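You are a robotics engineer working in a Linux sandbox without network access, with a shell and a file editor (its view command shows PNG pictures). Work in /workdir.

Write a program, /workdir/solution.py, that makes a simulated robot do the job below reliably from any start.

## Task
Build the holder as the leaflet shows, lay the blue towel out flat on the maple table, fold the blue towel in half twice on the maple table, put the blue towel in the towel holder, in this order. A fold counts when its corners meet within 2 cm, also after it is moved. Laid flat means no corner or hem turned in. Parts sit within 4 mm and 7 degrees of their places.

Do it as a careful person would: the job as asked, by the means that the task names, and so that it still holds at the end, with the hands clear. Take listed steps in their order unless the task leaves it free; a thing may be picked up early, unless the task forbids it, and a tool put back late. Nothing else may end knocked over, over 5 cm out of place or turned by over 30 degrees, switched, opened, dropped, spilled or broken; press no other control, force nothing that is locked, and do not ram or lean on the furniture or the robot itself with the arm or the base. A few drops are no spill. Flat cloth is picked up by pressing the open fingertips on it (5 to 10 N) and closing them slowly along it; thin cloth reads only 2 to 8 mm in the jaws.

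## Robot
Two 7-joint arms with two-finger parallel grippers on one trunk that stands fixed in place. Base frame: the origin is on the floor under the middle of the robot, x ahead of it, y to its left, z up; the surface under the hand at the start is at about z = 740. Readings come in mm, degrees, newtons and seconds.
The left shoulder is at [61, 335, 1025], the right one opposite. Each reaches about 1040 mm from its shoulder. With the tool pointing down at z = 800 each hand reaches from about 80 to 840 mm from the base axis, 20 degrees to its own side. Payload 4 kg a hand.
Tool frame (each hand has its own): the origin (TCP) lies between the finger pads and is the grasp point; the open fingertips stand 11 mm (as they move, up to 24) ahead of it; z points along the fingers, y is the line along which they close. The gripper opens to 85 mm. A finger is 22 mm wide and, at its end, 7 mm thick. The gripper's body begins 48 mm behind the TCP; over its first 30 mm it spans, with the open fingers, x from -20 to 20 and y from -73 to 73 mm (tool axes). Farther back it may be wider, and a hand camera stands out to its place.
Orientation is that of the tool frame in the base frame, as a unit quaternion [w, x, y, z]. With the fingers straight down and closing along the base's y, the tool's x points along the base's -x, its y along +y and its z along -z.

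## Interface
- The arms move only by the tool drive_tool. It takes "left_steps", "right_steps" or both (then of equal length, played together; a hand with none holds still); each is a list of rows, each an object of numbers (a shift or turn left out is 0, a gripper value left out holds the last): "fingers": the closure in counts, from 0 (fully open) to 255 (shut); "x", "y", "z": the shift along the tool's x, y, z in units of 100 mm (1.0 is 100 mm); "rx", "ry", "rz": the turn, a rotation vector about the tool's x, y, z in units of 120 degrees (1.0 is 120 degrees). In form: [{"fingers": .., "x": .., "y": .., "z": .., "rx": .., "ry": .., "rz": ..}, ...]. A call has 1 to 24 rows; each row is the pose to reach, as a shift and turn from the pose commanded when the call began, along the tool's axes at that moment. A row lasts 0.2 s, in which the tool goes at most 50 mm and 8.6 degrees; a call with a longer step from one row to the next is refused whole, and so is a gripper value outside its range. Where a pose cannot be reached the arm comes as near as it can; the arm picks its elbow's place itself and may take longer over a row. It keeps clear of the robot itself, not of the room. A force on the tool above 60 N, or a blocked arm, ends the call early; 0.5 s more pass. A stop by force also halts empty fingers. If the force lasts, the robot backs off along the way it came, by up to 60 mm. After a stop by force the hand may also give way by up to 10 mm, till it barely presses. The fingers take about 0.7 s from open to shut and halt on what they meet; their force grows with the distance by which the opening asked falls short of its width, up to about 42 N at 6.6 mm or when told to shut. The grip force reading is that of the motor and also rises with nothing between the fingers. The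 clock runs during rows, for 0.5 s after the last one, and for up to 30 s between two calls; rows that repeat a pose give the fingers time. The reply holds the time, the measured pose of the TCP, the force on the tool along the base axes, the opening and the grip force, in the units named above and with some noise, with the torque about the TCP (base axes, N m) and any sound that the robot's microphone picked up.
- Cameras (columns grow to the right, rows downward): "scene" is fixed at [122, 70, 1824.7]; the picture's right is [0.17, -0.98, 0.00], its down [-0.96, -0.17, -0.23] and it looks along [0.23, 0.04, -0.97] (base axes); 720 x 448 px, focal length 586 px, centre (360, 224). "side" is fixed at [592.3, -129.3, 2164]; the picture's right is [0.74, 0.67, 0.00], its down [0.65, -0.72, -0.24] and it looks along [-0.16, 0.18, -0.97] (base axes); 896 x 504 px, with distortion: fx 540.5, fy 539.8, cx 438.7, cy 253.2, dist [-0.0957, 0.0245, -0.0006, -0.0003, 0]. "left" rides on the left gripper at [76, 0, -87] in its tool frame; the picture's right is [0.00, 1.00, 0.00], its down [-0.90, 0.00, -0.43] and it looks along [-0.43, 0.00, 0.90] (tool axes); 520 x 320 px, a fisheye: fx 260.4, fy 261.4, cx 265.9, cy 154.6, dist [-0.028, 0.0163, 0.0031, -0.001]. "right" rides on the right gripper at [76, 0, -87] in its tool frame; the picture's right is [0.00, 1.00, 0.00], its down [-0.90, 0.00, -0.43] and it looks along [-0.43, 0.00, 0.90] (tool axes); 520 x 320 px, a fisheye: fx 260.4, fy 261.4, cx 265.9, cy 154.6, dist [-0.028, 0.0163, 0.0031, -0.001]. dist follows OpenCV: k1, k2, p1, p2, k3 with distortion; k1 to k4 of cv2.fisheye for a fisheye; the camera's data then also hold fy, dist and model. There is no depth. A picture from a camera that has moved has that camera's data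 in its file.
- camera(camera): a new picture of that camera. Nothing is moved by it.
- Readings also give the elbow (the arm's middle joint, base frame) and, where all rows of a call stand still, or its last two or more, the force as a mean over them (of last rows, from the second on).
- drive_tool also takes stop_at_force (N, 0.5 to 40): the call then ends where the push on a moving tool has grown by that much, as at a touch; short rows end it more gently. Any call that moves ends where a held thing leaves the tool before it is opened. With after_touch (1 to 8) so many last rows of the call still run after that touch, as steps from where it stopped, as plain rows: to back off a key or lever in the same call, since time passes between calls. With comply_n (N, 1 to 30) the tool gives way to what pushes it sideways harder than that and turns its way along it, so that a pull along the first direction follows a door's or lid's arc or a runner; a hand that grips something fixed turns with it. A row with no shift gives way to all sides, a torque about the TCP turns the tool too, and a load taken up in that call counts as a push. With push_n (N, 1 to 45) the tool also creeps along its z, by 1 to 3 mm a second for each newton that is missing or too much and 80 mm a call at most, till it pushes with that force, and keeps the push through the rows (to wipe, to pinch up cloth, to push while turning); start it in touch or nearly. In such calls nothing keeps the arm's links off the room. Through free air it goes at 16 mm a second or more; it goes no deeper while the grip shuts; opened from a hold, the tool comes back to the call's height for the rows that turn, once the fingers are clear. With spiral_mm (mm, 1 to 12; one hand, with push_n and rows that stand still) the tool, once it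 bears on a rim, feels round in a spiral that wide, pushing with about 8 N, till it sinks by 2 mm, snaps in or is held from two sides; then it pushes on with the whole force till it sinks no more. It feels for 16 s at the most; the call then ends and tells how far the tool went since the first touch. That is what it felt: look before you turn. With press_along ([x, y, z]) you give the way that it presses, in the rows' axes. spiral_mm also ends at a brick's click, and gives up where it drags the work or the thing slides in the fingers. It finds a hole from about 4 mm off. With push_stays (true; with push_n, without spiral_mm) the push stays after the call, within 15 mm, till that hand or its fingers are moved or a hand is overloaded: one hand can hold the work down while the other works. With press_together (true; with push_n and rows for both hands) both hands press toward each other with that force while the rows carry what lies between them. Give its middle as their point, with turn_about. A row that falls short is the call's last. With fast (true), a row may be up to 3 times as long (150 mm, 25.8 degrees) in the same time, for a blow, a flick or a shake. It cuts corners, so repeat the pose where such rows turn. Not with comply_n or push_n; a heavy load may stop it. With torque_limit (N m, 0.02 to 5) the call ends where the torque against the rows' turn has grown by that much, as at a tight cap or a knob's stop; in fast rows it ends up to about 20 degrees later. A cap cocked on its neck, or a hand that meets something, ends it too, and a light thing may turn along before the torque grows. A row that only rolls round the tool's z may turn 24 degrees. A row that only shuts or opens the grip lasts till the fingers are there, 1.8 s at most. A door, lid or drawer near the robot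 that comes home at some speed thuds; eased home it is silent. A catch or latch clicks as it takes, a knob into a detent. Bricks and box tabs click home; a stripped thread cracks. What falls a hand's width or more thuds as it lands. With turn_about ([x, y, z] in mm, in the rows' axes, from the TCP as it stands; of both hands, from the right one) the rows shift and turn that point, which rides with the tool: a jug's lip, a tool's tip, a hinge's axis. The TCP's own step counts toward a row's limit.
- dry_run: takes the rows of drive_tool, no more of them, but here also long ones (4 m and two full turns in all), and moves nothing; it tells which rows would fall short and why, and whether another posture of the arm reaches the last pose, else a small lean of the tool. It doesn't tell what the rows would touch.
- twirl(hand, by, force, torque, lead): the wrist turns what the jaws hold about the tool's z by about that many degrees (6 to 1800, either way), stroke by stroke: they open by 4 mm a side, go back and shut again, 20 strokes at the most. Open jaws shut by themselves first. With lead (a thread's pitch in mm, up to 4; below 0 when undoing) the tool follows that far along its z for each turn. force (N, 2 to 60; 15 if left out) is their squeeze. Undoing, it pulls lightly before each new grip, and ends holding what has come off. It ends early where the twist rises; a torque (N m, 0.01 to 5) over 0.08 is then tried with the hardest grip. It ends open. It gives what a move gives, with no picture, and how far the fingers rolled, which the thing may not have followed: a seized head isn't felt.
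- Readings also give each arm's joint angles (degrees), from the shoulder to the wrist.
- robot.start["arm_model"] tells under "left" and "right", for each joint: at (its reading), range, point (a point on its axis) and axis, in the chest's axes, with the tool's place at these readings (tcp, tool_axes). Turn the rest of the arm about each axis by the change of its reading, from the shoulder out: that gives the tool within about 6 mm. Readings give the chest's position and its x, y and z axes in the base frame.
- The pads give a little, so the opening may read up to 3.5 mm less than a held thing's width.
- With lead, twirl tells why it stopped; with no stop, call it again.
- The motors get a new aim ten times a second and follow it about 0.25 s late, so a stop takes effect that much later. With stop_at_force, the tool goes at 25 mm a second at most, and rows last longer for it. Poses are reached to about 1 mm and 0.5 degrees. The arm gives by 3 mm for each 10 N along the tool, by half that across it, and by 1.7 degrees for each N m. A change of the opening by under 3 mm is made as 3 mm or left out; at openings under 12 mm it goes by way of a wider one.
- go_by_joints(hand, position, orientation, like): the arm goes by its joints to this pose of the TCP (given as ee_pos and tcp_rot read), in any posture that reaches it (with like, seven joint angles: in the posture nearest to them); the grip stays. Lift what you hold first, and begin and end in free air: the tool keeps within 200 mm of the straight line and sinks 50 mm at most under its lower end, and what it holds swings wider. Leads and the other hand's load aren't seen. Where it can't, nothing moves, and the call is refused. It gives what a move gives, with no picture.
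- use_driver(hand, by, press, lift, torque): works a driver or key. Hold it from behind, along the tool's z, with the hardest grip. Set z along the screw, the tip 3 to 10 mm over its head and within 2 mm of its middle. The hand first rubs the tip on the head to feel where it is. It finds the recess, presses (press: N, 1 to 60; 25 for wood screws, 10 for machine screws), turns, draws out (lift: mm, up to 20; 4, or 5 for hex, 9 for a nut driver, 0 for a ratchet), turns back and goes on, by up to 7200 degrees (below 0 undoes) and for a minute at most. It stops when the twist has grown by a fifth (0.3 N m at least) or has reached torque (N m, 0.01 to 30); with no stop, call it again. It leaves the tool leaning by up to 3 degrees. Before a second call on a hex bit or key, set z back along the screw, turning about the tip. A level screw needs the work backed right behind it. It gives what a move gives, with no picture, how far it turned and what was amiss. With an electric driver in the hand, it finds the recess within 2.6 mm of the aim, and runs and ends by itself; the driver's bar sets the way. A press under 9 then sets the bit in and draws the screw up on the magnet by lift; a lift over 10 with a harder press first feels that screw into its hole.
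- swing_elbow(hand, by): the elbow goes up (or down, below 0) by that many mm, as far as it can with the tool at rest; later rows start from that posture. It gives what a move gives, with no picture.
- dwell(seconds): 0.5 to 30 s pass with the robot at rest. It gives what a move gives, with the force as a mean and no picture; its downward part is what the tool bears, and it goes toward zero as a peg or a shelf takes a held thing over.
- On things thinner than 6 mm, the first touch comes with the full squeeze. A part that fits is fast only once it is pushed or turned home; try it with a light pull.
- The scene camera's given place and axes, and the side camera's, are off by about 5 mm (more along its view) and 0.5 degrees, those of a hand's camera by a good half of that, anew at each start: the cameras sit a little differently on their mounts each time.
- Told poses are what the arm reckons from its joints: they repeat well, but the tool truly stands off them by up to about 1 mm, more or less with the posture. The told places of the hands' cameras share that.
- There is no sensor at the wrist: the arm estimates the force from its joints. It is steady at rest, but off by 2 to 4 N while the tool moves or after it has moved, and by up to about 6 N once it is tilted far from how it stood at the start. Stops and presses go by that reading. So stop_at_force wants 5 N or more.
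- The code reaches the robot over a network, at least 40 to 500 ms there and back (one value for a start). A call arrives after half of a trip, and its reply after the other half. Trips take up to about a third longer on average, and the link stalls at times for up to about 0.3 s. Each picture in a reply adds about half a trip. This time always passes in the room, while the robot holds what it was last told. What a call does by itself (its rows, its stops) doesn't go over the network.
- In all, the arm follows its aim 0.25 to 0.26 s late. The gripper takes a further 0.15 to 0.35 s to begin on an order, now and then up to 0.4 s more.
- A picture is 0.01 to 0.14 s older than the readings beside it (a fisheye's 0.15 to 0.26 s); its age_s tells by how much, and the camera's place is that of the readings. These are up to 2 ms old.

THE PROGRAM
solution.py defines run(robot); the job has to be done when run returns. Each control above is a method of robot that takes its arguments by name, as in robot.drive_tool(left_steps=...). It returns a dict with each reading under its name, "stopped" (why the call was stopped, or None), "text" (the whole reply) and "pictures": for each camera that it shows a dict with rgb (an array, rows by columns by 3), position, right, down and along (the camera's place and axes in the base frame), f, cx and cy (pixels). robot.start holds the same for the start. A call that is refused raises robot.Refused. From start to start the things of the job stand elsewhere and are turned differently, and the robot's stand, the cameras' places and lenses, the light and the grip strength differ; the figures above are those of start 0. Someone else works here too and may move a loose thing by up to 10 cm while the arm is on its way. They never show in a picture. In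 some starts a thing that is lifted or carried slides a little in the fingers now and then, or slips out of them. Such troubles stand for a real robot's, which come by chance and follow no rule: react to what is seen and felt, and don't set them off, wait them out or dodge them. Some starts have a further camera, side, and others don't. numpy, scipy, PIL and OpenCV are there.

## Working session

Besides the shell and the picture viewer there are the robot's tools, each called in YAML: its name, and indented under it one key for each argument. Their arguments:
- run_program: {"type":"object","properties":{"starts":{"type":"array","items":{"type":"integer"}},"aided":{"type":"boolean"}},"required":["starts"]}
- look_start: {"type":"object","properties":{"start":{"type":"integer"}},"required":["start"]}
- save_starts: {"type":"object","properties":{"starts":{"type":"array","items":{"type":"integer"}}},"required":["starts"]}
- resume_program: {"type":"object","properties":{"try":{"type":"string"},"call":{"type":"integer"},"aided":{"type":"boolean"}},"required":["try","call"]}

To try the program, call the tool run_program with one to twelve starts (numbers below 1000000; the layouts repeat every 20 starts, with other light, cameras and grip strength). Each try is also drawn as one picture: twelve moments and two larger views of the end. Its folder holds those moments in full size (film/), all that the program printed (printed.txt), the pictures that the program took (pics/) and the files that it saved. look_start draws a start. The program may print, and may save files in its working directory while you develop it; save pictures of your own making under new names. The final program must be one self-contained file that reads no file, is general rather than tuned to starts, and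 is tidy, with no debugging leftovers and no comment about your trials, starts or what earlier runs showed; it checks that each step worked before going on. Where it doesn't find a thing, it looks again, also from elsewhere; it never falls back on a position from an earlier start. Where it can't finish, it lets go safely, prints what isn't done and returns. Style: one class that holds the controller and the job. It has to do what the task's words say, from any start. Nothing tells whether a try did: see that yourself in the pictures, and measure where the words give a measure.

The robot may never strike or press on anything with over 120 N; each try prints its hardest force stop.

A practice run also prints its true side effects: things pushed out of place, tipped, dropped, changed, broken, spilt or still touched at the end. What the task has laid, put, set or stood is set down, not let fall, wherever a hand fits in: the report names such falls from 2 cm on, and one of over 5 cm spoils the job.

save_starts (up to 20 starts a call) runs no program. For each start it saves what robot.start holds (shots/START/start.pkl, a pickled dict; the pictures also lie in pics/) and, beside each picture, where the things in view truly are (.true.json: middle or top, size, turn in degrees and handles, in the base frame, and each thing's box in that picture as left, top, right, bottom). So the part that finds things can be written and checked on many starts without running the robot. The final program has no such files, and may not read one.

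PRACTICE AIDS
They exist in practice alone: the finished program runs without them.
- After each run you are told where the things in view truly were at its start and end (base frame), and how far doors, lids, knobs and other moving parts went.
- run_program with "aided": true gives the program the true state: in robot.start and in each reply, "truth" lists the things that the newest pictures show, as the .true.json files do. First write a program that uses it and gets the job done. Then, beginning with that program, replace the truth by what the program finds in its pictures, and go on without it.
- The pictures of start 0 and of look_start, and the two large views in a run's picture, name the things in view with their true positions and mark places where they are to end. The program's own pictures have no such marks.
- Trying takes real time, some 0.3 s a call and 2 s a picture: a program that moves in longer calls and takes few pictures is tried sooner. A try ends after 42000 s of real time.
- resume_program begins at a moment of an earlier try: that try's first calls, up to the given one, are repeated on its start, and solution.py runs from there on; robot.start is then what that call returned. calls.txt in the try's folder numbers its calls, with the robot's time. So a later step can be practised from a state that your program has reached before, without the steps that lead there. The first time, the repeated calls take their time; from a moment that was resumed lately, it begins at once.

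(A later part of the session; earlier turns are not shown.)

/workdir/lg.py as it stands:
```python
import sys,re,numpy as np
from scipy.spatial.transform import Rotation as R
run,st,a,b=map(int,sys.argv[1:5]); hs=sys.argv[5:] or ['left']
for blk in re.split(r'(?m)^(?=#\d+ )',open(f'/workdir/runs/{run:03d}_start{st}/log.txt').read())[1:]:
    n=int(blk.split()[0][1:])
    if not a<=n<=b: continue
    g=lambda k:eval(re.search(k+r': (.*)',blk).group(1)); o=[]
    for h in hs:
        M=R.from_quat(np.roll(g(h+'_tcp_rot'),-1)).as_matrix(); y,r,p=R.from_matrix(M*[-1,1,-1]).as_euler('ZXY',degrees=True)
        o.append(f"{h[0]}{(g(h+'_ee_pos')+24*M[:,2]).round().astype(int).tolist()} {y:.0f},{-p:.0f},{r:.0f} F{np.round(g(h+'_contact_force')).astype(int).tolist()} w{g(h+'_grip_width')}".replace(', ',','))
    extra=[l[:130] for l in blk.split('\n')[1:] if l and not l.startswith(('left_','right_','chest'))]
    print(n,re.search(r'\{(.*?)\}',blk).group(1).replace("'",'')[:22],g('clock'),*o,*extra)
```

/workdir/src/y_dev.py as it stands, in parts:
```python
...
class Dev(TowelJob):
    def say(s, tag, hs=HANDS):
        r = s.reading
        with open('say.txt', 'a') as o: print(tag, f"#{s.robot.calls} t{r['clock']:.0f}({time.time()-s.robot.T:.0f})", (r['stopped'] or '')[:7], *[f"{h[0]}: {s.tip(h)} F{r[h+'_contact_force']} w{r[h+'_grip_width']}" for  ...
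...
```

run_program:
  starts: [116,117,118,119,120,121,122,123,124,125,126,127]
  aided: true

```text
start 116: the program ran to its end; ended at 468 s after 202 calls; force stops 0; side effects: none; picture: runs/047_start116/film.png
truly, at the start (base frame, mm): towel holder middle [393.0, -196.0, 749.0], turned -99.0 degrees; side slat middle [383.0, 507.0, 782.0], turned -89.0 degrees; side slat middle [384.0, 467.0, 782.0], turned -89.0 degrees; cross slat middle [385.0, 427.0, 786.0], turned -89.0 degrees; blue towel middle [382.0, 136.0, 761.0], its own corners [[458.0, 46.0, 741.0], [402.0, 133.0, 741.0], [352.0, 297.0, 741.0], [470.0, 141.0, 741.0]], 27% lying open; maple table top [585.0, 120.0, 740.0], turned -90.0 degrees; towel holder top [375.0, -194.0, 759.0], turned -99.0 degrees; slat board middle [384.0, 467.0, 754.0], turned -89.0 degrees; towel holder leaflet middle [693.0, 110.0, 873.0], turned -94.0 degrees
truly, at the end (base frame, mm): towel holder middle [393.0, -196.0, 749.0], turned -98.0 degrees; side slat middle [380.0, -293.0, 777.0], turned -99.0 degrees; side slat middle [408.0, -100.0, 777.0], turned -98.0 degrees; cross slat middle [503.0, -212.0, 793.0], turned 172.0 degrees; blue towel middle [394.0, 144.0, 742.0], its own corners [[537.0, 47.0, 742.0], [262.0, 47.0, 741.0], [254.0, 58.0, 741.0], [527.0, 53.0, 741.0]], 51% lying open; maple table top [585.0, 120.0, 740.0], turned -90.0 degrees; towel holder top [376.0, -194.0, 759.0], turned -98.0 degrees; towel holder leaflet middle [693.0, 110.0, 873.0], turned -94.0 degrees; slat board middle [387.0, 473.0, 754.0], turned -86.0 degrees; faucet base middle [905.0, 120.0, 798.0], turned -90.0 degrees; carbon cartridge middle [700.0, 180.0, 472.0], turned -90.0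 degrees; cartridge board middle [605.0, 255.0, 432.0], turned -90.0 degrees; inlet elbow middle [591.0, 55.0, 448.0], turned -90.0 degrees
FAILED a hand could not get to its place

start 117: the program ran to its end; ended at 443 s after 214 calls; force stops 0; side effects: none; picture: runs/047_start117/film.png
truly, at the start (base frame, mm): towel holder middle [375.0, -128.0, 749.0], turned -90.0 degrees; side slat middle [372.0, 607.0, 782.0], turned -89.0 degrees; side slat middle [372.0, 567.0, 782.0], turned -89.0 degrees; cross slat middle [373.0, 527.0, 786.0], turned -89.0 degrees; blue towel middle [382.0, 236.0, 761.0], its own corners [[458.0, 146.0, 741.0], [402.0, 233.0, 741.0], [352.0, 397.0, 741.0], [470.0, 241.0, 741.0]], 27% lying open; maple table top [585.0, 220.0, 740.0], turned -90.0 degrees; towel holder top [357.0, -128.0, 759.0], turned -90.0 degrees; slat board middle [372.0, 567.0, 754.0], turned -89.0 degrees; towel holder leaflet middle [686.0, 215.0, 873.0], turned -86.0 degrees
truly, at the end (base frame, mm): towel holder middle [375.0, -125.0, 749.0], turned -90.0 degrees; side slat middle [375.0, -27.0, 777.0], turned -90.0 degrees; side slat middle [375.0, -223.0, 777.0], turned -90.0 degrees; cross slat middle [485.0, -123.0, 793.0], turned 180.0 degrees; blue towel middle [383.0, 244.0, 744.0], its own corners [[501.0, 36.0, 741.0], [247.0, 106.0, 741.0], [257.0, 437.0, 751.0], [516.0, 427.0, 741.0]], 85% lying open; maple table top [585.0, 220.0, 740.0], turned -90.0 degrees; towel holder top [357.0, -125.0, 759.0], turned -90.0 degrees; slat board middle [373.0, 566.0, 754.0], turned -89.0 degrees; towel holder leaflet middle [686.0, 215.0, 873.0], turned -86.0 degrees
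FAILED a hand could not get to its place

start 118: the program ran to its end; ended at 675 s after 293 calls; force stops 0; side effects: none; picture: runs/047_start118/film.png
truly, at the start (base frame, mm): towel holder middle [354.0, -227.0, 749.0], turned -94.0 degrees; side slat middle [403.0, 502.0, 782.0], turned -100.0 degrees; side slat middle [396.0, 462.0, 782.0], turned -100.0 degrees; cross slat middle [389.0, 423.0, 786.0], turned -100.0 degrees; blue towel middle [382.0, 136.0, 761.0], its own corners [[458.0, 46.0, 741.0], [402.0, 133.0, 741.0], [352.0, 297.0, 741.0], [470.0, 141.0, 741.0]], 27% lying open; maple table top [585.0, 120.0, 740.0], turned -90.0 degrees; towel holder top [336.0, -226.0, 759.0], turned -94.0 degrees; slat board middle [396.0, 462.0, 754.0], turned -100.0 degrees; towel holder leaflet middle [701.0, 141.0, 873.0], turned -87.0 degrees
truly, at the end (base frame, mm): towel holder middle [357.0, -230.0, 749.0], turned -94.0 degrees; side slat middle [351.0, -328.0, 777.0], turned -94.0 degrees; side slat middle [363.0, -132.0, 777.0], turned -94.0 degrees; cross slat middle [467.0, -238.0, 793.0], turned -3.0 degrees; blue towel middle [309.0, -231.0, 769.0], its own corners [[205.0, -188.0, 760.0], [237.0, -158.0, 761.0], [234.0, -159.0, 760.0], [217.0, -173.0, 760.0]], 24% lying open; maple table top [585.0, 120.0, 740.0], turned -90.0 degrees; towel holder top [339.0, -228.0, 759.0], turned -94.0 degrees; slat board middle [396.0, 464.0, 754.0], turned -100.0 degrees

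start 119: the program ran to its end; ended at 370 s after 186 calls; force stops 0; side effects: none; picture: runs/047_start119/film.png
truly, at the start (base frame, mm): towel holder middle [386.0, -159.0, 749.0], turned -91.0 degrees; side slat middle [380.0, 559.0, 782.0], turned -82.0 degrees; side slat middle [386.0, 519.0, 782.0], turned -82.0 degrees; cross slat middle [391.0, 480.0, 786.0], turned -82.0 degrees; blue towel middle [382.0, 186.0, 761.0], its own corners [[458.0, 96.0, 741.0], [402.0, 183.0, 741.0], [352.0, 347.0, 741.0], [470.0, 191.0, 741.0]], 27% lying open; maple table top [585.0, 170.0, 740.0], turned -90.0 degrees; towel holder top [368.0, -158.0, 759.0], turned -91.0 degrees; slat board middle [386.0, 519.0, 754.0], turned -82.0 degrees; towel holder leaflet middle [693.0, 176.0, 873.0], turned -95.0 degrees
truly, at the end (base frame, mm): towel holder middle [387.0, -159.0, 749.0], turned -91.0 degrees; side slat middle [386.0, -256.0, 777.0], turned -91.0 degrees; side slat middle [389.0, -60.0, 777.0], turned -91.0 degrees; cross slat middle [498.0, -160.0, 793.0], turned -1.0 degrees; blue towel middle [393.0, 165.0, 742.0], its own corners [[534.0, 67.0, 742.0], [260.0, 68.0, 741.0], [253.0, 81.0, 741.0], [529.0, 72.0, 741.0]], 50% lying open; maple table top [585.0, 170.0, 740.0], turned -90.0 degrees; towel holder top [369.0, -158.0, 759.0], turned -91.0 degrees; towel holder leaflet middle [693.0, 176.0, 873.0], turned -95.0 degrees; slat board middle [385.0, 521.0, 754.0], turned -82.0 degrees; faucet base middle [905.0, 170.0, 798.0], turned -90.0 degrees
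FAILED a hand could not get to its place

start 120: the program ran to its end; ended at 504 s after 271 calls; force stops 0; side effects: none; picture: runs/047_start120/film.png
truly, at the start (base frame, mm): towel holder middle [388.0, -210.0, 749.0], turned -78.0 degrees; side slat middle [363.0, 501.0, 782.0], turned -94.0 degrees; side slat middle [360.0, 462.0, 782.0], turned -94.0 degrees; cross slat middle [357.0, 422.0, 786.0], turned -94.0 degrees; blue towel middle [382.0, 136.0, 761.0], its own corners [[458.0, 46.0, 741.0], [402.0, 133.0, 741.0], [352.0, 297.0, 741.0], [470.0, 141.0, 741.0]], 27% lying open; maple table top [585.0, 120.0, 740.0], turned -90.0 degrees; towel holder top [370.0, -214.0, 759.0], turned -78.0 degrees; slat board middle [360.0, 462.0, 754.0], turned -94.0 degrees; towel holder leaflet middle [696.0, 138.0, 873.0], turned -88.0 degrees; filter base middle [875.0, 564.0, 772.0], turned -88.0 degrees
truly, at the end (base frame, mm): towel holder middle [390.0, -209.0, 749.0], turned -77.0 degrees; side slat middle [412.0, -305.0, 777.0], turned -77.0 degrees; side slat middle [369.0, -113.0, 777.0], turned -77.0 degrees; cross slat middle [498.0, -186.0, 793.0], turned -167.0 degrees; blue towel middle [338.0, -220.0, 769.0], its own corners [[217.0, -212.0, 753.0], [254.0, -186.0, 763.0], [266.0, -142.0, 760.0], [288.0, -177.0, 760.0]], 27% lying open; maple table top [585.0, 120.0, 740.0], turned -90.0 degrees; towel holder top [372.0, -213.0, 759.0], turned -77.0 degrees; slat board middle [360.0, 462.0, 754.0], turned -94.0 degrees

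start 121: the program ran to its end; ended at 730 s after 325 calls; force stops 0; side effects: none; picture: runs/047_start121/film.png
truly, at the start (base frame, mm): towel holder middle [401.0, -213.0, 749.0], turned -108.0 degrees; side slat middle [402.0, 501.0, 782.0], turned -97.0 degrees; side slat middle [397.0, 461.0, 782.0], turned -97.0 degrees; cross slat middle [392.0, 422.0, 786.0], turned -97.0 degrees; blue towel middle [382.0, 136.0, 761.0], its own corners [[458.0, 46.0, 741.0], [402.0, 133.0, 741.0], [352.0, 297.0, 741.0], [470.0, 141.0, 741.0]], 27% lying open; maple table top [585.0, 120.0, 740.0], turned -90.0 degrees; towel holder top [384.0, -208.0, 759.0], turned -108.0 degrees; slat board middle [397.0, 461.0, 754.0], turned -97.0 degrees; towel holder leaflet middle [716.0, 137.0, 873.0], turned -93.0 degrees
truly, at the end (base frame, mm): towel holder middle [404.0, -211.0, 749.0], turned -107.0 degrees; side slat middle [376.0, -304.0, 777.0], turned -107.0 degrees; side slat middle [432.0, -117.0, 777.0], turned -107.0 degrees; cross slat middle [510.0, -241.0, 793.0], turned -17.0 degrees; blue towel middle [363.0, -189.0, 774.0], its own corners [[236.0, -220.0, 761.0], [301.0, -106.0, 769.0], [307.0, -86.0, 760.0], [317.0, -233.0, 760.0]], 28% lying open; maple table top [585.0, 120.0, 740.0], turned -90.0 degrees; towel holder top [386.0, -206.0, 759.0], turned -107.0 degrees; slat board middle [397.0, 463.0, 754.0], turned -97.0 degrees

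start 122: the program ran to its end; ended at 416 s after 202 calls; force stops 0; side effects: none; picture: runs/047_start122/film.png
truly, at the start (base frame, mm): towel holder middle [371.0, -204.0, 749.0], turned -99.0 degrees; side slat middle [383.0, 508.0, 782.0], turned -76.0 degrees; side slat middle [392.0, 469.0, 782.0], turned -76.0 degrees; cross slat middle [402.0, 430.0, 786.0], turned -76.0 degrees; blue towel middle [382.0, 136.0, 761.0], its own corners [[458.0, 46.0, 741.0], [402.0, 133.0, 741.0], [352.0, 297.0, 741.0], [470.0, 141.0, 741.0]], 27% lying open; maple table top [585.0, 120.0, 740.0], turned -90.0 degrees; towel holder top [353.0, -201.0, 759.0], turned -99.0 degrees; slat board middle [392.0, 469.0, 754.0], turned -76.0 degrees; towel holder leaflet middle [717.0, 127.0, 873.0], turned -93.0 degrees
truly, at the end (base frame, mm): towel holder middle [373.0, -204.0, 749.0], turned -99.0 degrees; side slat middle [358.0, -301.0, 777.0], turned -99.0 degrees; side slat middle [389.0, -107.0, 777.0], turned -99.0 degrees; cross slat middle [483.0, -221.0, 793.0], turned 171.0 degrees; blue towel middle [390.0, 138.0, 742.0], its own corners [[528.0, 40.0, 744.0], [256.0, 46.0, 741.0], [249.0, 50.0, 741.0], [527.0, 44.0, 741.0]], 51% lying open; maple table top [585.0, 120.0, 740.0], turned -90.0 degrees; towel holder top [355.0, -201.0, 759.0], turned -99.0 degrees; towel holder leaflet middle [717.0, 127.0, 873.0], turned -93.0 degrees; slat board middle [392.0, 470.0, 754.0], turned -76.0 degrees; faucet base middle [905.0, 120.0, 798.0], turned -90.0 degrees
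FAILED a hand could not get to its place

start 123: the program ran to its end; ended at 396 s after 188 calls; force stops 0; side effects: none; picture: runs/047_start123/film.png
truly, at the start (base frame, mm): towel holder middle [382.0, -221.0, 749.0], turned -105.0 degrees; side slat middle [395.0, 502.0, 782.0], turned -90.0 degrees; side slat middle [395.0, 462.0, 782.0], turned -90.0 degrees; cross slat middle [396.0, 422.0, 786.0], turned -90.0 degrees; blue towel middle [382.0, 136.0, 761.0], its own corners [[458.0, 46.0, 741.0], [402.0, 133.0, 741.0], [352.0, 297.0, 741.0], [470.0, 141.0, 741.0]], 27% lying open; maple table top [585.0, 120.0, 740.0], turned -90.0 degrees; towel holder top [364.0, -216.0, 759.0], turned -105.0 degrees; slat board middle [395.0, 462.0, 754.0], turned -90.0 degrees; towel holder leaflet middle [701.0, 96.0, 873.0], turned -98.0 degrees
truly, at the end (base frame, mm): towel holder middle [383.0, -219.0, 749.0], turned -105.0 degrees; side slat middle [357.0, -314.0, 777.0], turned -105.0 degrees; side slat middle [408.0, -125.0, 777.0], turned -105.0 degrees; cross slat middle [489.0, -249.0, 793.0], turned -15.0 degrees; blue towel middle [392.0, 130.0, 742.0], its own corners [[534.0, 30.0, 741.0], [258.0, 35.0, 741.0], [250.0, 44.0, 741.0], [526.0, 43.0, 741.0]], 51% lying open; maple table top [585.0, 120.0, 740.0], turned -90.0 degrees; towel holder top [365.0, -215.0, 759.0], turned -105.0 degrees; towel holder leaflet middle [701.0, 96.0, 873.0], turned -98.0 degrees; slat board middle [395.0, 463.0, 754.0], turned -90.0 degrees; faucet base middle [905.0, 120.0, 798.0], turned -90.0 degrees
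FAILED a hand could not get to its place

start 124: the program ran to its end; ended at 472 s after 237 calls; force stops 0; side effects: none; picture: runs/047_start124/film.png
truly, at the start (base frame, mm): towel holder middle [399.0, -226.0, 749.0], turned -64.0 degrees; side slat middle [366.0, 507.0, 782.0], turned -88.0 degrees; side slat middle [367.0, 467.0, 782.0], turned -88.0 degrees; cross slat middle [369.0, 427.0, 786.0], turned -88.0 degrees; blue towel middle [382.0, 136.0, 761.0], its own corners [[458.0, 46.0, 741.0], [402.0, 133.0, 741.0], [352.0, 297.0, 741.0], [470.0, 141.0, 741.0]], 27% lying open; maple table top [585.0, 120.0, 740.0], turned -90.0 degrees; towel holder top [383.0, -234.0, 759.0], turned -64.0 degrees; slat board middle [367.0, 467.0, 754.0], turned -88.0 degrees; towel holder leaflet middle [693.0, 120.0, 873.0], turned -90.0 degrees; filter base middle [909.0, 545.0, 772.0], turned -91.0 degrees
truly, at the end (base frame, mm): towel holder middle [400.0, -227.0, 749.0], turned -65.0 degrees; side slat middle [443.0, -316.0, 777.0], turned -65.0 degrees; side slat middle [359.0, -138.0, 777.0], turned -65.0 degrees; cross slat middle [500.0, -181.0, 793.0], turned -155.0 degrees; blue towel middle [366.0, -244.0, 765.0], its own corners [[249.0, -284.0, 753.0], [267.0, -259.0, 761.0], [262.0, -194.0, 761.0], [260.0, -197.0, 760.0]], 30% lying open; maple table top [585.0, 120.0, 740.0], turned -90.0 degrees; towel holder top [384.0, -235.0, 759.0], turned -65.0 degrees; slat board middle [367.0, 469.0, 754.0], turned -88.0 degrees

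start 125: the program ran to its end; ended at 483 s after 257 calls; force stops 0; side effects: none; picture: runs/047_start125/film.png
truly, at the start (base frame, mm): towel holder middle [375.0, -223.0, 749.0], turned -77.0 degrees; side slat middle [370.0, 501.0, 782.0], turned -94.0 degrees; side slat middle [367.0, 461.0, 782.0], turned -94.0 degrees; cross slat middle [365.0, 421.0, 786.0], turned -94.0 degrees; blue towel middle [382.0, 136.0, 761.0], its own corners [[458.0, 46.0, 741.0], [402.0, 133.0, 741.0], [352.0, 297.0, 741.0], [470.0, 141.0, 741.0]], 27% lying open; maple table top [585.0, 120.0, 740.0], turned -90.0 degrees; towel holder top [358.0, -227.0, 759.0], turned -77.0 degrees; slat board middle [367.0, 461.0, 754.0], turned -94.0 degrees; towel holder leaflet middle [703.0, 141.0, 873.0], turned -93.0 degrees
truly, at the end (base frame, mm): towel holder middle [377.0, -224.0, 749.0], turned -77.0 degrees; side slat middle [399.0, -320.0, 777.0], turned -77.0 degrees; side slat middle [355.0, -129.0, 777.0], turned -77.0 degrees; cross slat middle [484.0, -201.0, 793.0], turned -167.0 degrees; blue towel middle [300.0, -163.0, 775.0], its own corners [[410.0, -213.0, 760.0], [434.0, -247.0, 760.0], [335.0, -84.0, 741.0], [298.0, -37.0, 741.0]], 27% lying open; maple table top [585.0, 120.0, 740.0], turned -90.0 degrees; towel holder top [360.0, -228.0, 759.0], turned -77.0 degrees; slat board middle [367.0, 462.0, 754.0], turned -93.0 degrees

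start 126: the program ran to its end; ended at 479 s after 229 calls; force stops 0; side effects: none; picture: runs/047_start126/film.png
truly, at the start (base frame, mm): towel holder middle [388.0, -199.0, 749.0], turned -70.0 degrees; side slat middle [391.0, 501.0, 782.0], turned -91.0 degrees; side slat middle [390.0, 461.0, 782.0], turned -91.0 degrees; cross slat middle [390.0, 421.0, 786.0], turned -91.0 degrees; blue towel middle [382.0, 136.0, 761.0], its own corners [[458.0, 46.0, 741.0], [402.0, 133.0, 741.0], [352.0, 297.0, 741.0], [470.0, 141.0, 741.0]], 27% lying open; maple table top [585.0, 120.0, 740.0], turned -90.0 degrees; towel holder top [371.0, -205.0, 759.0], turned -70.0 degrees; slat board middle [390.0, 461.0, 754.0], turned -91.0 degrees; towel holder leaflet middle [695.0, 98.0, 873.0], turned -93.0 degrees
truly, at the end (base frame, mm): towel holder middle [388.0, -199.0, 749.0], turned -70.0 degrees; side slat middle [421.0, -291.0, 777.0], turned -70.0 degrees; side slat middle [355.0, -107.0, 777.0], turned -70.0 degrees; cross slat middle [491.0, -161.0, 793.0], turned 20.0 degrees; blue towel middle [348.0, -214.0, 771.0], its own corners [[233.0, -217.0, 760.0], [267.0, -196.0, 777.0], [294.0, -149.0, 760.0], [326.0, -191.0, 760.0]], 25% lying open; maple table top [585.0, 120.0, 740.0], turned -90.0 degrees; towel holder top [371.0, -205.0, 759.0], turned -70.0 degrees; slat board middle [390.0, 461.0, 754.0], turned -91.0 degrees; towel holder leaflet middle [695.0, 98.0, 873.0], turned -93.0 degrees

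start 127: the program crashed; ended at 540 s after 261 calls; force stops 3, the hardest at 68 N; side effects: dish towel is still touched; picture: runs/047_start127/film.png
truly, at the start (base frame, mm): towel holder middle [353.0, -201.0, 749.0], turned -89.0 degrees; side slat middle [380.0, 505.0, 782.0], turned -90.0 degrees; side slat middle [380.0, 465.0, 782.0], turned -90.0 degrees; cross slat middle [380.0, 425.0, 786.0], turned -90.0 degrees; blue towel middle [382.0, 136.0, 761.0], its own corners [[458.0, 46.0, 741.0], [402.0, 133.0, 741.0], [352.0, 297.0, 741.0], [470.0, 141.0, 741.0]], 27% lying open; maple table top [585.0, 120.0, 740.0], turned -90.0 degrees; towel holder top [335.0, -201.0, 759.0], turned -89.0 degrees; slat board middle [380.0, 465.0, 754.0], turned -90.0 degrees; towel holder leaflet middle [684.0, 145.0, 873.0], turned -81.0 degrees
truly, at the end (base frame, mm): towel holder middle [355.0, -201.0, 749.0], turned -89.0 degrees; side slat middle [357.0, -299.0, 777.0], turned -89.0 degrees; side slat middle [354.0, -103.0, 777.0], turned -89.0 degrees; cross slat middle [380.0, 425.0, 786.0], turned -90.0 degrees; blue towel middle [390.0, 124.0, 793.0], its own corners [[517.0, 121.0, 766.0], [287.0, 81.0, 741.0], [297.0, 119.0, 741.0], [499.0, 120.0, 746.0]], 16% lying open; maple table top [585.0, 120.0, 740.0], turned -90.0 degrees; towel holder top [337.0, -201.0, 759.0], turned -89.0 degrees; towel holder leaflet middle [684.0, 145.0, 873.0], turned -81.0 degrees; slat board middle [380.0, 465.0, 754.0], turned -90.0 degrees; faucet base middle [905.0, 105.0, 798.0], turned -91.0 degrees
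Traceback (most recent call last):
  File "solution.py", line 1232, in run
    try: J.fold(t, np.array([1., 0]), np.array([450, t.middle[1]]), 66, 3.0); break
         ~~~~~~^^^^^^^^^^^^^^^^^^^^^^^^^^^^^^^^^^^^^^^^^^^^^^^^^^^^^^^^^^^^^
  File "solution.py", line 1139, in fold
    self.lay(ends, toward, drop, 70, low=8)
    ~~~~~~~~^^^^^^^^^^^^^^^^^^^^^^^^^^^^^^^
  File "solution.py", line 1027, in lay
    self.trace(curve, step=20, ease=True)
    ~~~~~~~~~~^^^^^^^^^^^^^^^^^^^^^^^^^^^
  File "solution.py", line 448, in trace
    return self.play({hand: [row[hand] for row in rows] for hand in rows[0]}, widths, **options)
           ~~~~~~~~~^^^^^^^^^^^^^^^^^^^^^^^^^^^^^^^^^^^^^^^^^^^^^^^^^^^^^^^^^^^^^^^^^^^^^^^^^^^^
  File "solution.py", line 1200, in play
    return TowelJob.play(s, paths, widths, **k)
           ~~~~~~~~~~~~~^^^^^^^^^^^^^^^^^^^^^^^
  File "solution.py", line 408, in play
    self.reading = self.robot.drive_tool(**rows, **options)
                   ~~~~~~~~~~~~~~~~~~~~~^^^^^^^^^^^^^^^^^^^
  File "solution.py", line 1182, in f
    r = getattr(s.r, name)(**k); s.calls += 1
Refused: row 1 steps farther than a row can; nothing moved
```

```bash
cd /workdir; cat > ts.sh <<'E'
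#!/bin/bash
# ts.sh run starts... : towel story
r=$(printf %03d $1); shift
for s in "$@"; do echo "== $s"; grep -E "^(SEE|SLIPPED|BUILT|FLAT|FOLDED|FAILED|hung|laid|over|390|270|closed|pinched|w |low|dragged|VARIANT)" runs/${r}_start$s/say.txt | sed -E 's/ F\[[^]]*\]//g; s/ t[0-9]+\([0-9]+\)//; s/ +/ /g; s/ [lr]: \[[^]]*\]//g; s/ mid \[[^]]*\]//; s/ a-?[0-9]+ i-?[0-9]+//g; s/\. / /g; s/\.\]/]/g' | awk '/^(closed|pinched|w |low|dragged|390|270|BUILT|FLAT|FOLDED|VARIANT|SLIPPED)/{printf "%s; ", $0; next} {print}' | tail -n +${FROM:-1}; done
E
chmod +x ts.sh; ./ts.sh 47 118 120 121 124 125 126 | cut -c1-330
```

```text
== 118
BUILT #139 ; SEE p33 stray 39 sides [157 227 110 230] | open 0.27 top 811 L 96 171 S 103 196 D 272 68 [[458,46,1],[402,133,1],[352,297,1],[470,141,1]] #144 
270.0 [360 300] 0.40 [466 144] 0.90 #144 ; closed #150 w85.1 w6.3; pinched #151 w85.1 w2.3; closed #156 w6.3 w2.3; pinched #157 w2.3 w2.3; SEE p35 stray 7 sides [274 392 243 364] | open 0.92 top 761 L 387 351 S 276 259 D 451 460 [[501,-66,1],[228,-26,1],[272,322,1],[531,320,1]] #173 
390.0 [528 316] 0.91 [498 -62] 1.00 #173 ; closed #178 w4.3 w6.9; pinched #179 w2.3 w2.3; SEE p37 stray 6 sides [277 390 253 388] | open 0.97 top 757 L 393 390 S 274 250 D 477 465 [[530,-60,1],[257,-37,1],[289,352,4],[538,333,1]] #197 
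dragged #202 w0.0 w0.0; SEE p39 stray 205 sides [ 70 391 289 526] | open 0.85 top 749 L 388 386 S 221 255 D 467 438 [[392,-58,1],[182,-33,-63],[168,351,-27],[420,329,1]] #209 
390.0 [418 326] 0.94 [390 -52] 0.88 #209 ; closed #214 w6.3 w7.3; pinched #215 w2.3 w2.3; SEE p41 stray 4 sides [271 391 275 391] | open 1.0 top 747 L 393 393 S 271 273 D 480 475 [[532,-65,1],[261,-64,1],[257,329,4],[530,328,1]] #233 
FLAT #233 ; closed #238 w5.9 w5.9; pinched #239 stopped w2.3 w2.3; hung open 0.17 top 932 L 60 54 S 277 277 D 285 280 [[533,102,1],[256,102,1],[253,156,1],[530,162,1]] #240 
low #243 w2.3 w2.3; SEE p43 stray 4 sides [276 193 275 195] | open 0.5 top 753 L 6 8 S 275 276 D 278 273 [[532,5,3],[257,7,1],[254,14,1],[530,10,1]] #251 
closed #256 w7.3 w6.3; pinched #257 w4.3 w6.3; hung open 0.07 top 898 L 5 11 S 30 20 D 22 29 [[405,1,29],[377,8,36],[384,9,28],[404,6,27]] #258 
low #261 w4.3 w6.3; SEE p45 stray 10 sides [135 197 130 199] | open 0.26 top 771 L 10 4 S 24 10 D 20 14 [[361,-1,1],[341,12,1],[344,10,1],[353,5,1]] #269 
FOLDED #269 ; VARIANT 1 84 10 #269 ; closed #275 w85.1 w11.9; pinched #276 w85.1 w6.3; hung open 0.07 top 988 L 17 7 S 41 21 D 37 25 [[382,100,76],[354,98,106],[356,104,102],[369,102,86]] #277 
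w #277 w6.3; over open 0.06 top 988 L 19 7 S 46 22 D 41 28 [[243,-197,73],[234,-166,106],[240,-168,102],[242,-182,85]] #278 
w #278 w5.9; laid open 0.18 top 824 L 19 3 S 43 22 D 41 24 [[206,-188,20],[238,-159,22],[236,-160,20],[219,-174,21]] #281 
w #281 w5.9; SEE p46 stray 12 sides [175 140 179 140] | open 0.24 top 799 L 19 3 S 44 22 D 41 25 [[205,-188,20],[237,-158,21],[234,-159,20],[217,-173,20]] #288 
== 120
BUILT #153 ; SEE p33 stray 48 sides [164 131 252 179] | open 0.27 top 811 L 96 171 S 103 196 D 272 68 [[458,46,1],[402,133,1],[352,297,1],[470,141,1]] #158 
270.0 [360 298] 0.40 [466 140] 1.00 #158 ; closed #164 w84.8 w2.3; pinched #165 w84.8 w2.3; closed #170 w2.3 w2.3; pinched #171 w2.3 w2.3; SEE p35 stray 19 sides [380 276 388 252] | open 0.94 top 763 L 391 369 S 259 246 D 471 440 [[530,-31,1],[272,-8,1],[268,361,1],[514,360,1]] #187 
390.0 [512 356] 1.00 [526 -30] 1.00 #187 ; closed #192 w2.3 w2.3; pinched #193 w2.3 w2.3; SEE p37 stray 5 sides [268 393 277 394] | open 1.0 top 750 L 390 392 S 270 277 D 482 473 [[531,-30,1],[261,-25,1],[258,367,3],[535,360,1]] #211 
FLAT #211 ; closed #216 w2.3 w2.3; pinched #217 w2.3 w2.3; hung open 0.07 top 953 L 7 16 S 265 274 D 281 258 [[536,157,16],[271,172,19],[256,177,15],[529,159,17]] #218 
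low #221 w2.3 w2.3; SEE p39 stray 11 sides [194 280 194 275] | open 0.5 top 756 L 9 12 S 275 278 D 284 269 [[535,43,3],[260,44,1],[251,52,1],[529,49,1]] #229 
closed #234 w3.6 w3.6; pinched #235 w3.6 w3.6; hung open 0.1 top 900 L 63 59 S 23 76 D 62 73 [[394,38,26],[382,48,43],[354,79,1],[430,83,1]] #236 
low #239 w3.6 w3.6; SEE p41 stray 33 sides [159 196 152 201] | open 0.29 top 768 L 71 60 S 25 67 D 65 47 [[347,37,1],[359,59,3],[305,86,1],[369,105,1]] #247 
FOLDED #247 ; VARIANT 1 84 10 #247 ; closed #253 w85.3 w5.7; pinched #254 w85.3 w5.7; hung open 0.09 top 993 L 80 56 S 46 68 D 86 55 [[368,138,52],[364,140,98],[311,140,116],[353,193,108]] #255 
w #255 w5.7; over open 0.08 top 993 L 74 52 S 50 72 D 88 53 [[272,-209,49],[262,-202,98],[243,-156,113],[310,-180,105]] #256 
w #256 w5.7; laid open 0.22 top 830 L 80 44 S 52 43 D 87 31 [[215,-212,11],[257,-185,24],[266,-142,20],[287,-179,20]] #259 
w #259 w5.7; SEE p42 stray 28 sides [176 183 147 163] | open 0.27 top 801 L 79 46 S 46 41 D 86 35 [[217,-212,13],[254,-186,23],[266,-142,20],[288,-177,20]] #266 
== 121
BUILT #148 ; SEE p37 stray 43 sides [161 243 105 227] | open 0.27 top 811 L 96 171 S 103 196 D 272 68 [[458,46,1],[402,133,1],[352,297,1],[470,141,1]] #153 
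270.0 [364 298] 0.40 [468 140] 1.00 #153 ; closed #159 w84.8 w2.6; pinched #160 w84.8 w2.6; closed #165 w2.6 w2.6; pinched #166 w2.6 w2.6; SEE p39 stray 16 sides [193 383 242 381] | open 0.76 top 775 L 382 351 S 115 223 D 373 425 [[429,-19,2],[314,-22,2],[292,328,5],[514,353,1]] #182 
390.0 [514 350] 0.97 [460 -32] 1.00 #182 ; closed #187 w2.9 w6.7; pinched #188 w2.6 w2.9; SEE p41 stray 16 sides [396 252 369 282] | open 0.94 top 758 L 352 387 S 204 267 D 404 467 [[506,0,1],[310,-58,1],[269,327,10],[535,351,1]] #206 
dragged #211 w0.0 w0.0; SEE p43 stray 17 sides [394 275 382 239] | open 0.91 top 751 L 378 382 S 260 255 D 452 465 [[430,-32,1],[171,-51,-15],[161,330,-33],[413,346,1]] #218 
390.0 [412 342] 1.00 [430 -30] 1.00 #218 ; closed #223 w2.6 w2.9; pinched #224 w2.6 w2.9; SEE p45 stray 7 sides [393 269 384 277] | open 0.99 top 753 L 380 388 S 270 272 D 469 472 [[540,-37,1],[270,-45,1],[266,343,10],[538,343,1]] #242 
FLAT #242 ; closed #247 w2.6 w4.8; pinched #248 w2.6 w2.6; hung open 0.07 top 953 L 5 10 S 268 269 D 273 264 [[538,149,17],[270,159,16],[266,168,19],[534,150,15]] #249 
low #252 w2.6 w2.6; SEE p47 stray 5 sides [193 278 194 280] | open 0.5 top 758 L 9 14 S 274 276 D 278 272 [[537,48,1],[263,47,1],[259,60,1],[535,57,1]] #260 
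closed #265 w6.4 w2.9; pinched #266 w3.2 w2.9; SLIPPED #269 w65.9 w66.9; SEE p49 stray 17 sides [191 265 202 268] | open 0.49 top 763 L 35 30 S 230 273 D 253 253 [[521,36,1],[291,32,1],[269,52,1],[542,64,1]] #279 
closed #284 w7.7 w6.1; pinched #285 w3.5 w2.9; SLIPPED #288 w66.6 w66.9; SEE p51 stray 16 sides [192 258 197 254] | open 0.47 top 769 L 44 26 S 217 264 D 239 244 [[512,29,1],[295,31,1],[274,46,1],[537,65,1]] #298 
SEE p53 stray 17 sides [193 258 197 254] | open 0.47 top 769 L 44 26 S 217 264 D 239 244 [[512,29,1],[295,31,1],[274,46,1],[537,65,1]] #302 
FOLDED #302 ; VARIANT 1 70 -8 #302 ; closed #308 w85.1 w4.5; pinched #309 w85.1 w3.8; hung open 0.14 top 1003 L 43 47 S 146 129 D 159 126 [[455,165,70],[315,140,103],[300,184,98],[422,188,56]] #310 
w #310 w3.8; over open 0.15 top 1006 L 41 43 S 139 126 D 149 128 [[300,-235,73],[318,-101,107],[361,-102,101],[336,-219,62]] #311 
w #311 w3.8; laid open 0.26 top 815 L 91 24 S 132 148 D 155 129 [[230,-221,22],[294,-106,22],[305,-85,20],[320,-232,20]] #314 
w #314 w3.8; SEE p54 stray 17 sides [161 191 189 171] | open 0.28 top 811 L 82 23 S 131 147 D 152 128 [[236,-220,21],[301,-106,29],[307,-86,20],[317,-233,20]] #321 
== 124
BUILT #119 ; SEE p28 stray 36 sides [161 229 112 226] | open 0.27 top 811 L 96 171 S 103 196 D 272 68 [[458,46,1],[402,133,1],[352,297,1],[470,141,1]] #124 
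270.0 [362 298] 0.40 [468 144] 1.00 #124 ; closed #130 w84.8 w5.3; pinched #131 w84.8 w2.5; closed #136 w5.6 w2.5; pinched #137 w2.8 w2.5; SEE p30 stray 35 sides [267 397 232 362] | open 0.87 top 780 L 394 305 S 225 203 D 420 395 [[508,-35,1],[294,36,1],[319,340,1],[521,359,1]] #153 
390.0 [520 356] 0.92 [504 -34] 1.00 #153 ; closed #158 w3.1 w4.5; pinched #159 w2.8 w3.1; SEE p32 stray 9 sides [270 386 276 394] | open 0.99 top 748 L 385 389 S 269 265 D 473 467 [[531,-23,1],[262,-17,1],[270,372,6],[535,362,1]] #177 
FLAT #177 ; closed #182 w3.9 w3.9; pinched #183 w2.5 w2.5; hung open 0.06 top 953 L 10 14 S 267 267 D 277 257 [[537,165,16],[271,184,17],[262,194,21],[527,166,17]] #184 
low #187 w2.5 w2.5; SEE p34 stray 7 sides [276 194 280 194] | open 0.52 top 758 L 13 14 S 273 273 D 279 267 [[536,47,4],[263,48,1],[257,61,1],[530,58,1]] #195 
closed #200 w8.4 w3.6; pinched #201 w3.9 w3.6; hung open 0.12 top 901 L 72 55 S 28 78 D 67 83 [[408,41,28],[385,52,40],[365,85,1],[442,98,1]] #202 
low #205 w3.9 w3.6; SEE p36 stray 58 sides [186 208 138 194] | open 0.29 top 769 L 83 91 S 16 100 D 105 73 [[348,44,1],[344,59,2],[289,131,1],[388,117,1]] #213 
FOLDED #213 ; VARIANT 1 70 -8 #213 ; closed #219 w85.1 w10.1; pinched #220 w85.1 w6.7; hung open 0.07 top 1016 L 83 68 S 36 51 D 91 67 [[396,182,64],[388,172,98],[323,171,118],[343,218,116]] #221 
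w #221 w6.7; over open 0.08 top 1015 L 82 64 S 40 53 D 94 62 [[321,-257,60],[304,-253,96],[265,-206,116],[316,-194,112]] #222 
w #222 w6.4; laid open 0.25 top 820 L 89 65 S 33 3 D 92 63 [[250,-283,13],[269,-258,22],[265,-193,21],[263,-195,20]] #225 
w #225 w6.4; SEE p37 stray 37 sides [171 191 143 198] | open 0.3 top 789 L 88 65 S 32 4 D 91 62 [[249,-284,13],[267,-259,21],[262,-194,21],[260,-197,20]] #232 
== 125
BUILT #139 ; SEE p28 stray 38 sides [159 219 117 230] | open 0.27 top 811 L 96 171 S 103 196 D 272 68 [[458,46,1],[402,133,1],[352,297,1],[470,141,1]] #144 
270.0 [362 296] 0.40 [468 144] 1.00 #144 ; closed #150 w85.2 w2.4; pinched #151 w85.2 w2.4; closed #156 w2.4 w2.4; pinched #157 w2.4 w2.4; SEE p30 stray 15 sides [221 388 224 376] | open 0.79 top 779 L 388 361 S 177 217 D 431 414 [[500,-47,1],[324,-25,1],[300,335,1],[517,341,1]] #173 
390.0 [516 336] 1.00 [498 -44] 1.00 #173 ; closed #178 w2.4 w2.7; pinched #179 w2.4 w2.7; SEE p32 stray 7 sides [271 386 276 390] | open 0.99 top 749 L 388 389 S 269 266 D 475 469 [[529,-39,1],[260,-33,1],[266,356,8],[532,349,1]] #197 
FLAT #197 ; closed #202 w2.4 w2.4; pinched #203 w2.4 w2.4; hung open 0.06 top 949 L 8 14 S 266 268 D 276 258 [[531,150,12],[265,162,14],[256,172,18],[523,151,12]] #204 
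low #207 w2.4 w2.4; SEE p34 stray 8 sides [192 279 194 278] | open 0.5 top 754 L 7 11 S 273 275 D 280 268 [[533,32,2],[260,34,1],[253,43,1],[528,37,1]] #215 
closed #220 w3.2 w4.1; pinched #221 w3.2 w3.2; hung open 0.15 top 890 L 100 72 S 9 110 D 76 107 [[387,33,35],[378,33,37],[343,85,1],[452,101,1]] #222 
low #225 w3.2 w3.2; SEE p36 stray 70 sides [194 218 202 185] | open 0.33 top 778 L 102 120 S 37 141 D 150 112 [[386,25,1],[349,29,1],[268,118,1],[409,124,1]] #233 
FOLDED #233 ; VARIANT -1 70 -8 #233 ; closed #239 w85.2 w4.4; pinched #240 w85.2 w3.6; hung open 0.15 top 1003 L 99 121 S 34 46 D 126 101 [[394,95,239],[361,89,236],[378,37,128],[397,77,142]] #241 
w #241 w3.6; over open 0.19 top 1001 L 310 302 S 36 61 D 287 330 [[295,-237,239],[311,-269,237],[341,-83,1],[304,-35,4]] #242 
w #242 w3.6; laid open 0.23 top 827 L 203 180 S 35 60 D 147 236 [[380,-217,45],[396,-248,43],[335,-84,1],[298,-37,1]] #245 
w #245 w3.6; SEE p37 stray 126 sides [274 66 304 240] | open 0.27 top 826 L 209 192 S 42 60 D 150 251 [[410,-213,20],[434,-247,20],[335,-84,1],[298,-37,1]] #252 
== 126
BUILT #111 ; SEE p28 stray 37 sides [158 241 109 220] | open 0.27 top 811 L 96 171 S 103 196 D 272 68 [[458,46,1],[402,133,1],[352,297,1],[470,141,1]] #116 
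270.0 [362 298] 0.40 [468 144] 1.00 #116 ; closed #122 w85.1 w2.3; pinched #123 w85.1 w2.3; closed #128 w2.3 w2.3; pinched #129 w2.3 w2.3; SEE p30 stray 27 sides [218 393 234 374] | open 0.8 top 784 L 391 327 S 178 217 D 415 400 [[496,-29,1],[323,12,1],[302,338,1],[518,361,1]] #145 
390.0 [518 358] 1.00 [496 -26] 1.00 #145 ; closed #150 w2.3 w2.3; pinched #151 w2.3 w2.3; SEE p32 stray 9 sides [272 393 275 391] | open 0.99 top 752 L 395 379 S 266 270 D 479 463 [[527,-35,1],[262,-11,12],[268,368,9],[538,360,1]] #169 
FLAT #169 ; closed #174 w2.3 w2.3; pinched #175 w2.3 w2.3; hung open 0.06 top 952 L 5 24 S 266 270 D 275 261 [[535,156,14],[269,164,25],[262,186,18],[530,157,15]] #176 
low #179 w2.3 w2.3; SEE p34 stray 13 sides [196 276 193 278] | open 0.51 top 755 L 7 20 S 266 275 D 280 261 [[538,69,3],[272,76,15],[258,77,1],[533,73,1]] #187 
closed #192 w3.4 w3.0; pinched #193 w3.4 w3.0; hung open 0.12 top 901 L 80 60 S 52 84 D 85 102 [[412,65,32],[366,85,44],[362,126,1],[446,131,1]] #194 
low #197 w3.4 w3.0; SEE p36 stray 57 sides [197 203 200 147] | open 0.31 top 774 L 86 97 S 29 86 D 119 71 [[377,61,1],[362,79,18],[290,142,1],[376,147,1]] #205 
FOLDED #205 ; VARIANT 1 84 10 #205 ; closed #211 w84.7 w5.7; pinched #212 w84.7 w5.3; hung open 0.1 top 991 L 73 69 S 66 22 D 85 65 [[365,172,73],[362,134,127],[319,185,143],[338,194,137]] #213 
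w #213 w5.3; over open 0.1 top 992 L 73 68 S 67 23 D 82 67 [[267,-203,74],[228,-213,128],[265,-158,143],[281,-174,139]] #214 
w #214 w5.3; laid open 0.21 top 828 L 96 61 S 39 50 D 94 61 [[231,-218,20],[264,-201,32],[296,-150,20],[323,-192,20]] #217 
w #217 w5.3; SEE p37 stray 33 sides [173 178 168 145] | open 0.25 top 803 L 97 57 S 43 53 D 91 62 [[233,-217,20],[267,-196,37],[294,-149,20],[326,-191,20]] #224 
```

```bash
cd /workdir; for s in 116 117 119 122 123; do echo == $s; n=$(grep -c '^#' runs/047_start$s/log.txt); last=$(grep '^#' runs/047_start$s/log.txt | tail -1 | cut -d' ' -f1 | tr -d '#'); python lg.py 47 $s $((last-8)) $((last-3)) left right | sed 's/ left joints.*//; s/ right joints.*//' | cut -c1-260; done; grep "joint angles" runs/047_start119/log.txt | tail -16
```

```text
== 116
193  450.0 l[518,-19,937] 180,-0,0 F[-1,-1,0] w2.2 r[272,-19,937] 0,-0,0 F[0,-1,-5] w2.2
194  451.3 l[518,-19,912] 180,-0,0 F[0,0,-2] w2.2 r[271,-18,912] 0,-0,0 F[-1,-3,0] w2.2
195  455.8 l[517,225,748] 180,-0,0 F[-1,1,0] w2.2 r[270,225,749] 0,-0,0 F[0,-2,2] w2.2
196  457.9 l[517,224,748] 180,0,-0 F[-1,0,2] w30.3 r[270,225,748] 0,-0,0 F[1,-2,0] w30.3
197  459.8 l[518,223,819] 180,0,-0 F[0,0,-3] w30.3 r[270,224,819] 0,-0,0 F[0,-3,-4] w30.3
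198  461.1 l[518,224,818] 180,0,-0 F[0,0,-3] w30.3 r[271,224,901] 0,-0,0 F[0,-3,-2] w30.3
== 117
206  426.4 l[331,403,766] -90,16,-0 F[-2,0,-1] w2.9 r[470,402,767] -90,-30,0 F[-2,1,-1] w2.5
207  428.4 l[346,403,747] -90,16,-0 F[-3,0,1] w2.9 r[454,404,750] -90,-30,0 F[-2,0,-1] w2.5
208 push_n: 4 429.7 l[346,403,746] -90,16,-0 F[-2,1,3] w2.9 r[455,405,747] -90,-30,1 F[-2,-2,2] w2.5
209 push_n: 4 432.1 l[306,401,741] -90,16,0 F[0,0,4] w54.7 r[494,408,745] -91,-33,2 F[-5,1,3] w54.7
210  434.6 l[305,401,809] -90,16,-0 F[-2,0,-2] w54.4 r[493,408,808] -91,-33,2 F[-2,-1,-1] w54.4
211  435.7 l[305,401,809] -90,16,-0 F[-2,0,-1] w54.4 r[493,409,901] -92,-35,3 F[-2,0,-2] w54.4
== 119
177  352.8 l[517,4,937] -180,-0,0 F[0,1,0] w2.3 r[270,4,937] -0,0,-0 F[-1,2,-2] w2.3
178  353.9 l[517,3,911] -180,-0,0 F[0,1,0] w2.3 r[270,5,913] -0,0,-0 F[0,2,-1] w2.3
179  357.9 l[517,246,748] -180,-0,0 F[0,2,1] w2.3 r[270,246,748] -0,0,-0 F[2,2,2] w2.3
180  359.8 l[517,246,748] -180,-0,0 F[0,2,0] w30.4 r[270,246,748] -0,0,-0 F[3,2,1] w30.4
181  361.3 l[517,246,818] -180,-0,0 F[0,1,0] w30.4 r[270,246,819] -0,0,-0 F[1,3,-2] w30.4
182  363.5 l[517,245,818] -180,-0,0 F[0,1,0] w30.4 r[270,246,901] -0,0,-0 F[0,1,-1] w30.4
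== 122
193  398.6 l[513,-24,938] 180,0,0 F[0,1,2] w2.4 r[269,-24,936] -0,0,-0 F[0,1,-1] w2.4
194  399.6 l[513,-24,913] 180,0,0 F[0,0,2] w2.4 r[268,-24,913] -0,0,0 F[0,1,-1] w2.4
195  403.7 l[513,219,748] 180,0,0 F[0,0,2] w2.4 r[269,219,749] 0,0,0 F[0,1,0] w2.4
196  405.4 l[513,218,749] 180,0,0 F[0,0,2] w30.3 r[269,218,749] 0,0,0 F[1,1,-1] w30.3
197  407.0 l[513,218,818] 180,0,0 F[0,0,1] w30.3 r[268,218,819] 0,0,0 F[1,0,0] w30.3
198  408.8 l[513,218,818] 180,0,0 F[0,0,1] w30.3 r[269,218,900] 0,0,0 F[0,1,-2] w30.3
== 123
179  378.9 l[515,-30,938] 180,-0,0 F[1,0,-2] w2.4 r[271,-30,938] 0,-0,-0 F[0,0,-1] w2.4
180  380.1 l[515,-30,912] 180,-0,0 F[3,0,0] w2.4 r[271,-30,913] 0,-0,-0 F[-1,0,0] w2.4
181  384.2 l[515,213,748] 180,-0,0 F[0,0,0] w2.4 r[271,213,748] -0,-0,-0 F[0,0,2] w2.4
182  386.2 l[515,213,748] 180,-0,0 F[0,0,0] w30.3 r[272,213,748] 0,-0,-0 F[0,0,0] w30.3
183  387.8 l[516,213,818] 180,-0,0 F[1,-1,-1] w30.3 r[272,213,818] -0,-0,0 F[-1,0,0] w30.3
184  389.7 l[516,213,817] 180,-0,0 F[1,-1,-1] w30.3 r[271,213,900] -0,-0,0 F[-1,-1,0] w30.3
left_joint angles: [38.9, 39.0, 6.6, 71.0, -4.4, 70.1, -32.4]
right_joint angles: [15.9, 32.5, -62.7, 104.1, 32.4, 63.8, 89.8]
left_joint angles: [13.0, 42.0, 4.3, 102.6, -5.2, 35.4, -5.8]
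right_joint angles: [50.8, 65.3, -45.8, 65.6, 45.5, 66.3, 83.6]
left_joint angles: [13.1, 42.0, 4.4, 102.6, -5.2, 35.5, -5.8]
right_joint angles: [50.8, 65.3, -45.8, 65.7, 45.5, 66.3, 83.6]
left_joint angles: [14.6, 34.5, 6.6, 100.0, -5.4, 45.6, -5.6]
right_joint angles: [50.6, 60.1, -47.8, 62.7, 42.2, 73.3, 85.9]
left_joint angles: [14.6, 34.6, 6.5, 99.8, -5.3, 45.7, -5.6]
right_joint angles: [46.5, 66.5, -80.0, 55.4, 65.2, 95.6, 79.0]
left_joint angles: [14.6, 34.6, 6.5, 99.9, -5.3, 45.7, -5.6]
right_joint angles: [42.7, 63.9, -79.8, 58.6, 61.5, 94.7, 58.7]
left_joint angles: [14.6, 34.6, 6.5, 99.9, -5.3, 45.7, -5.6]
right_joint angles: [67.4, 41.9, 1.9, 62.5, -3.5, 75.4, 81.2]
left_joint angles: [14.6, 34.6, 6.5, 99.8, -5.3, 45.7, -5.6]
right_joint angles: [67.4, 41.9, 1.8, 62.4, -3.5, 75.5, 81.3]
```

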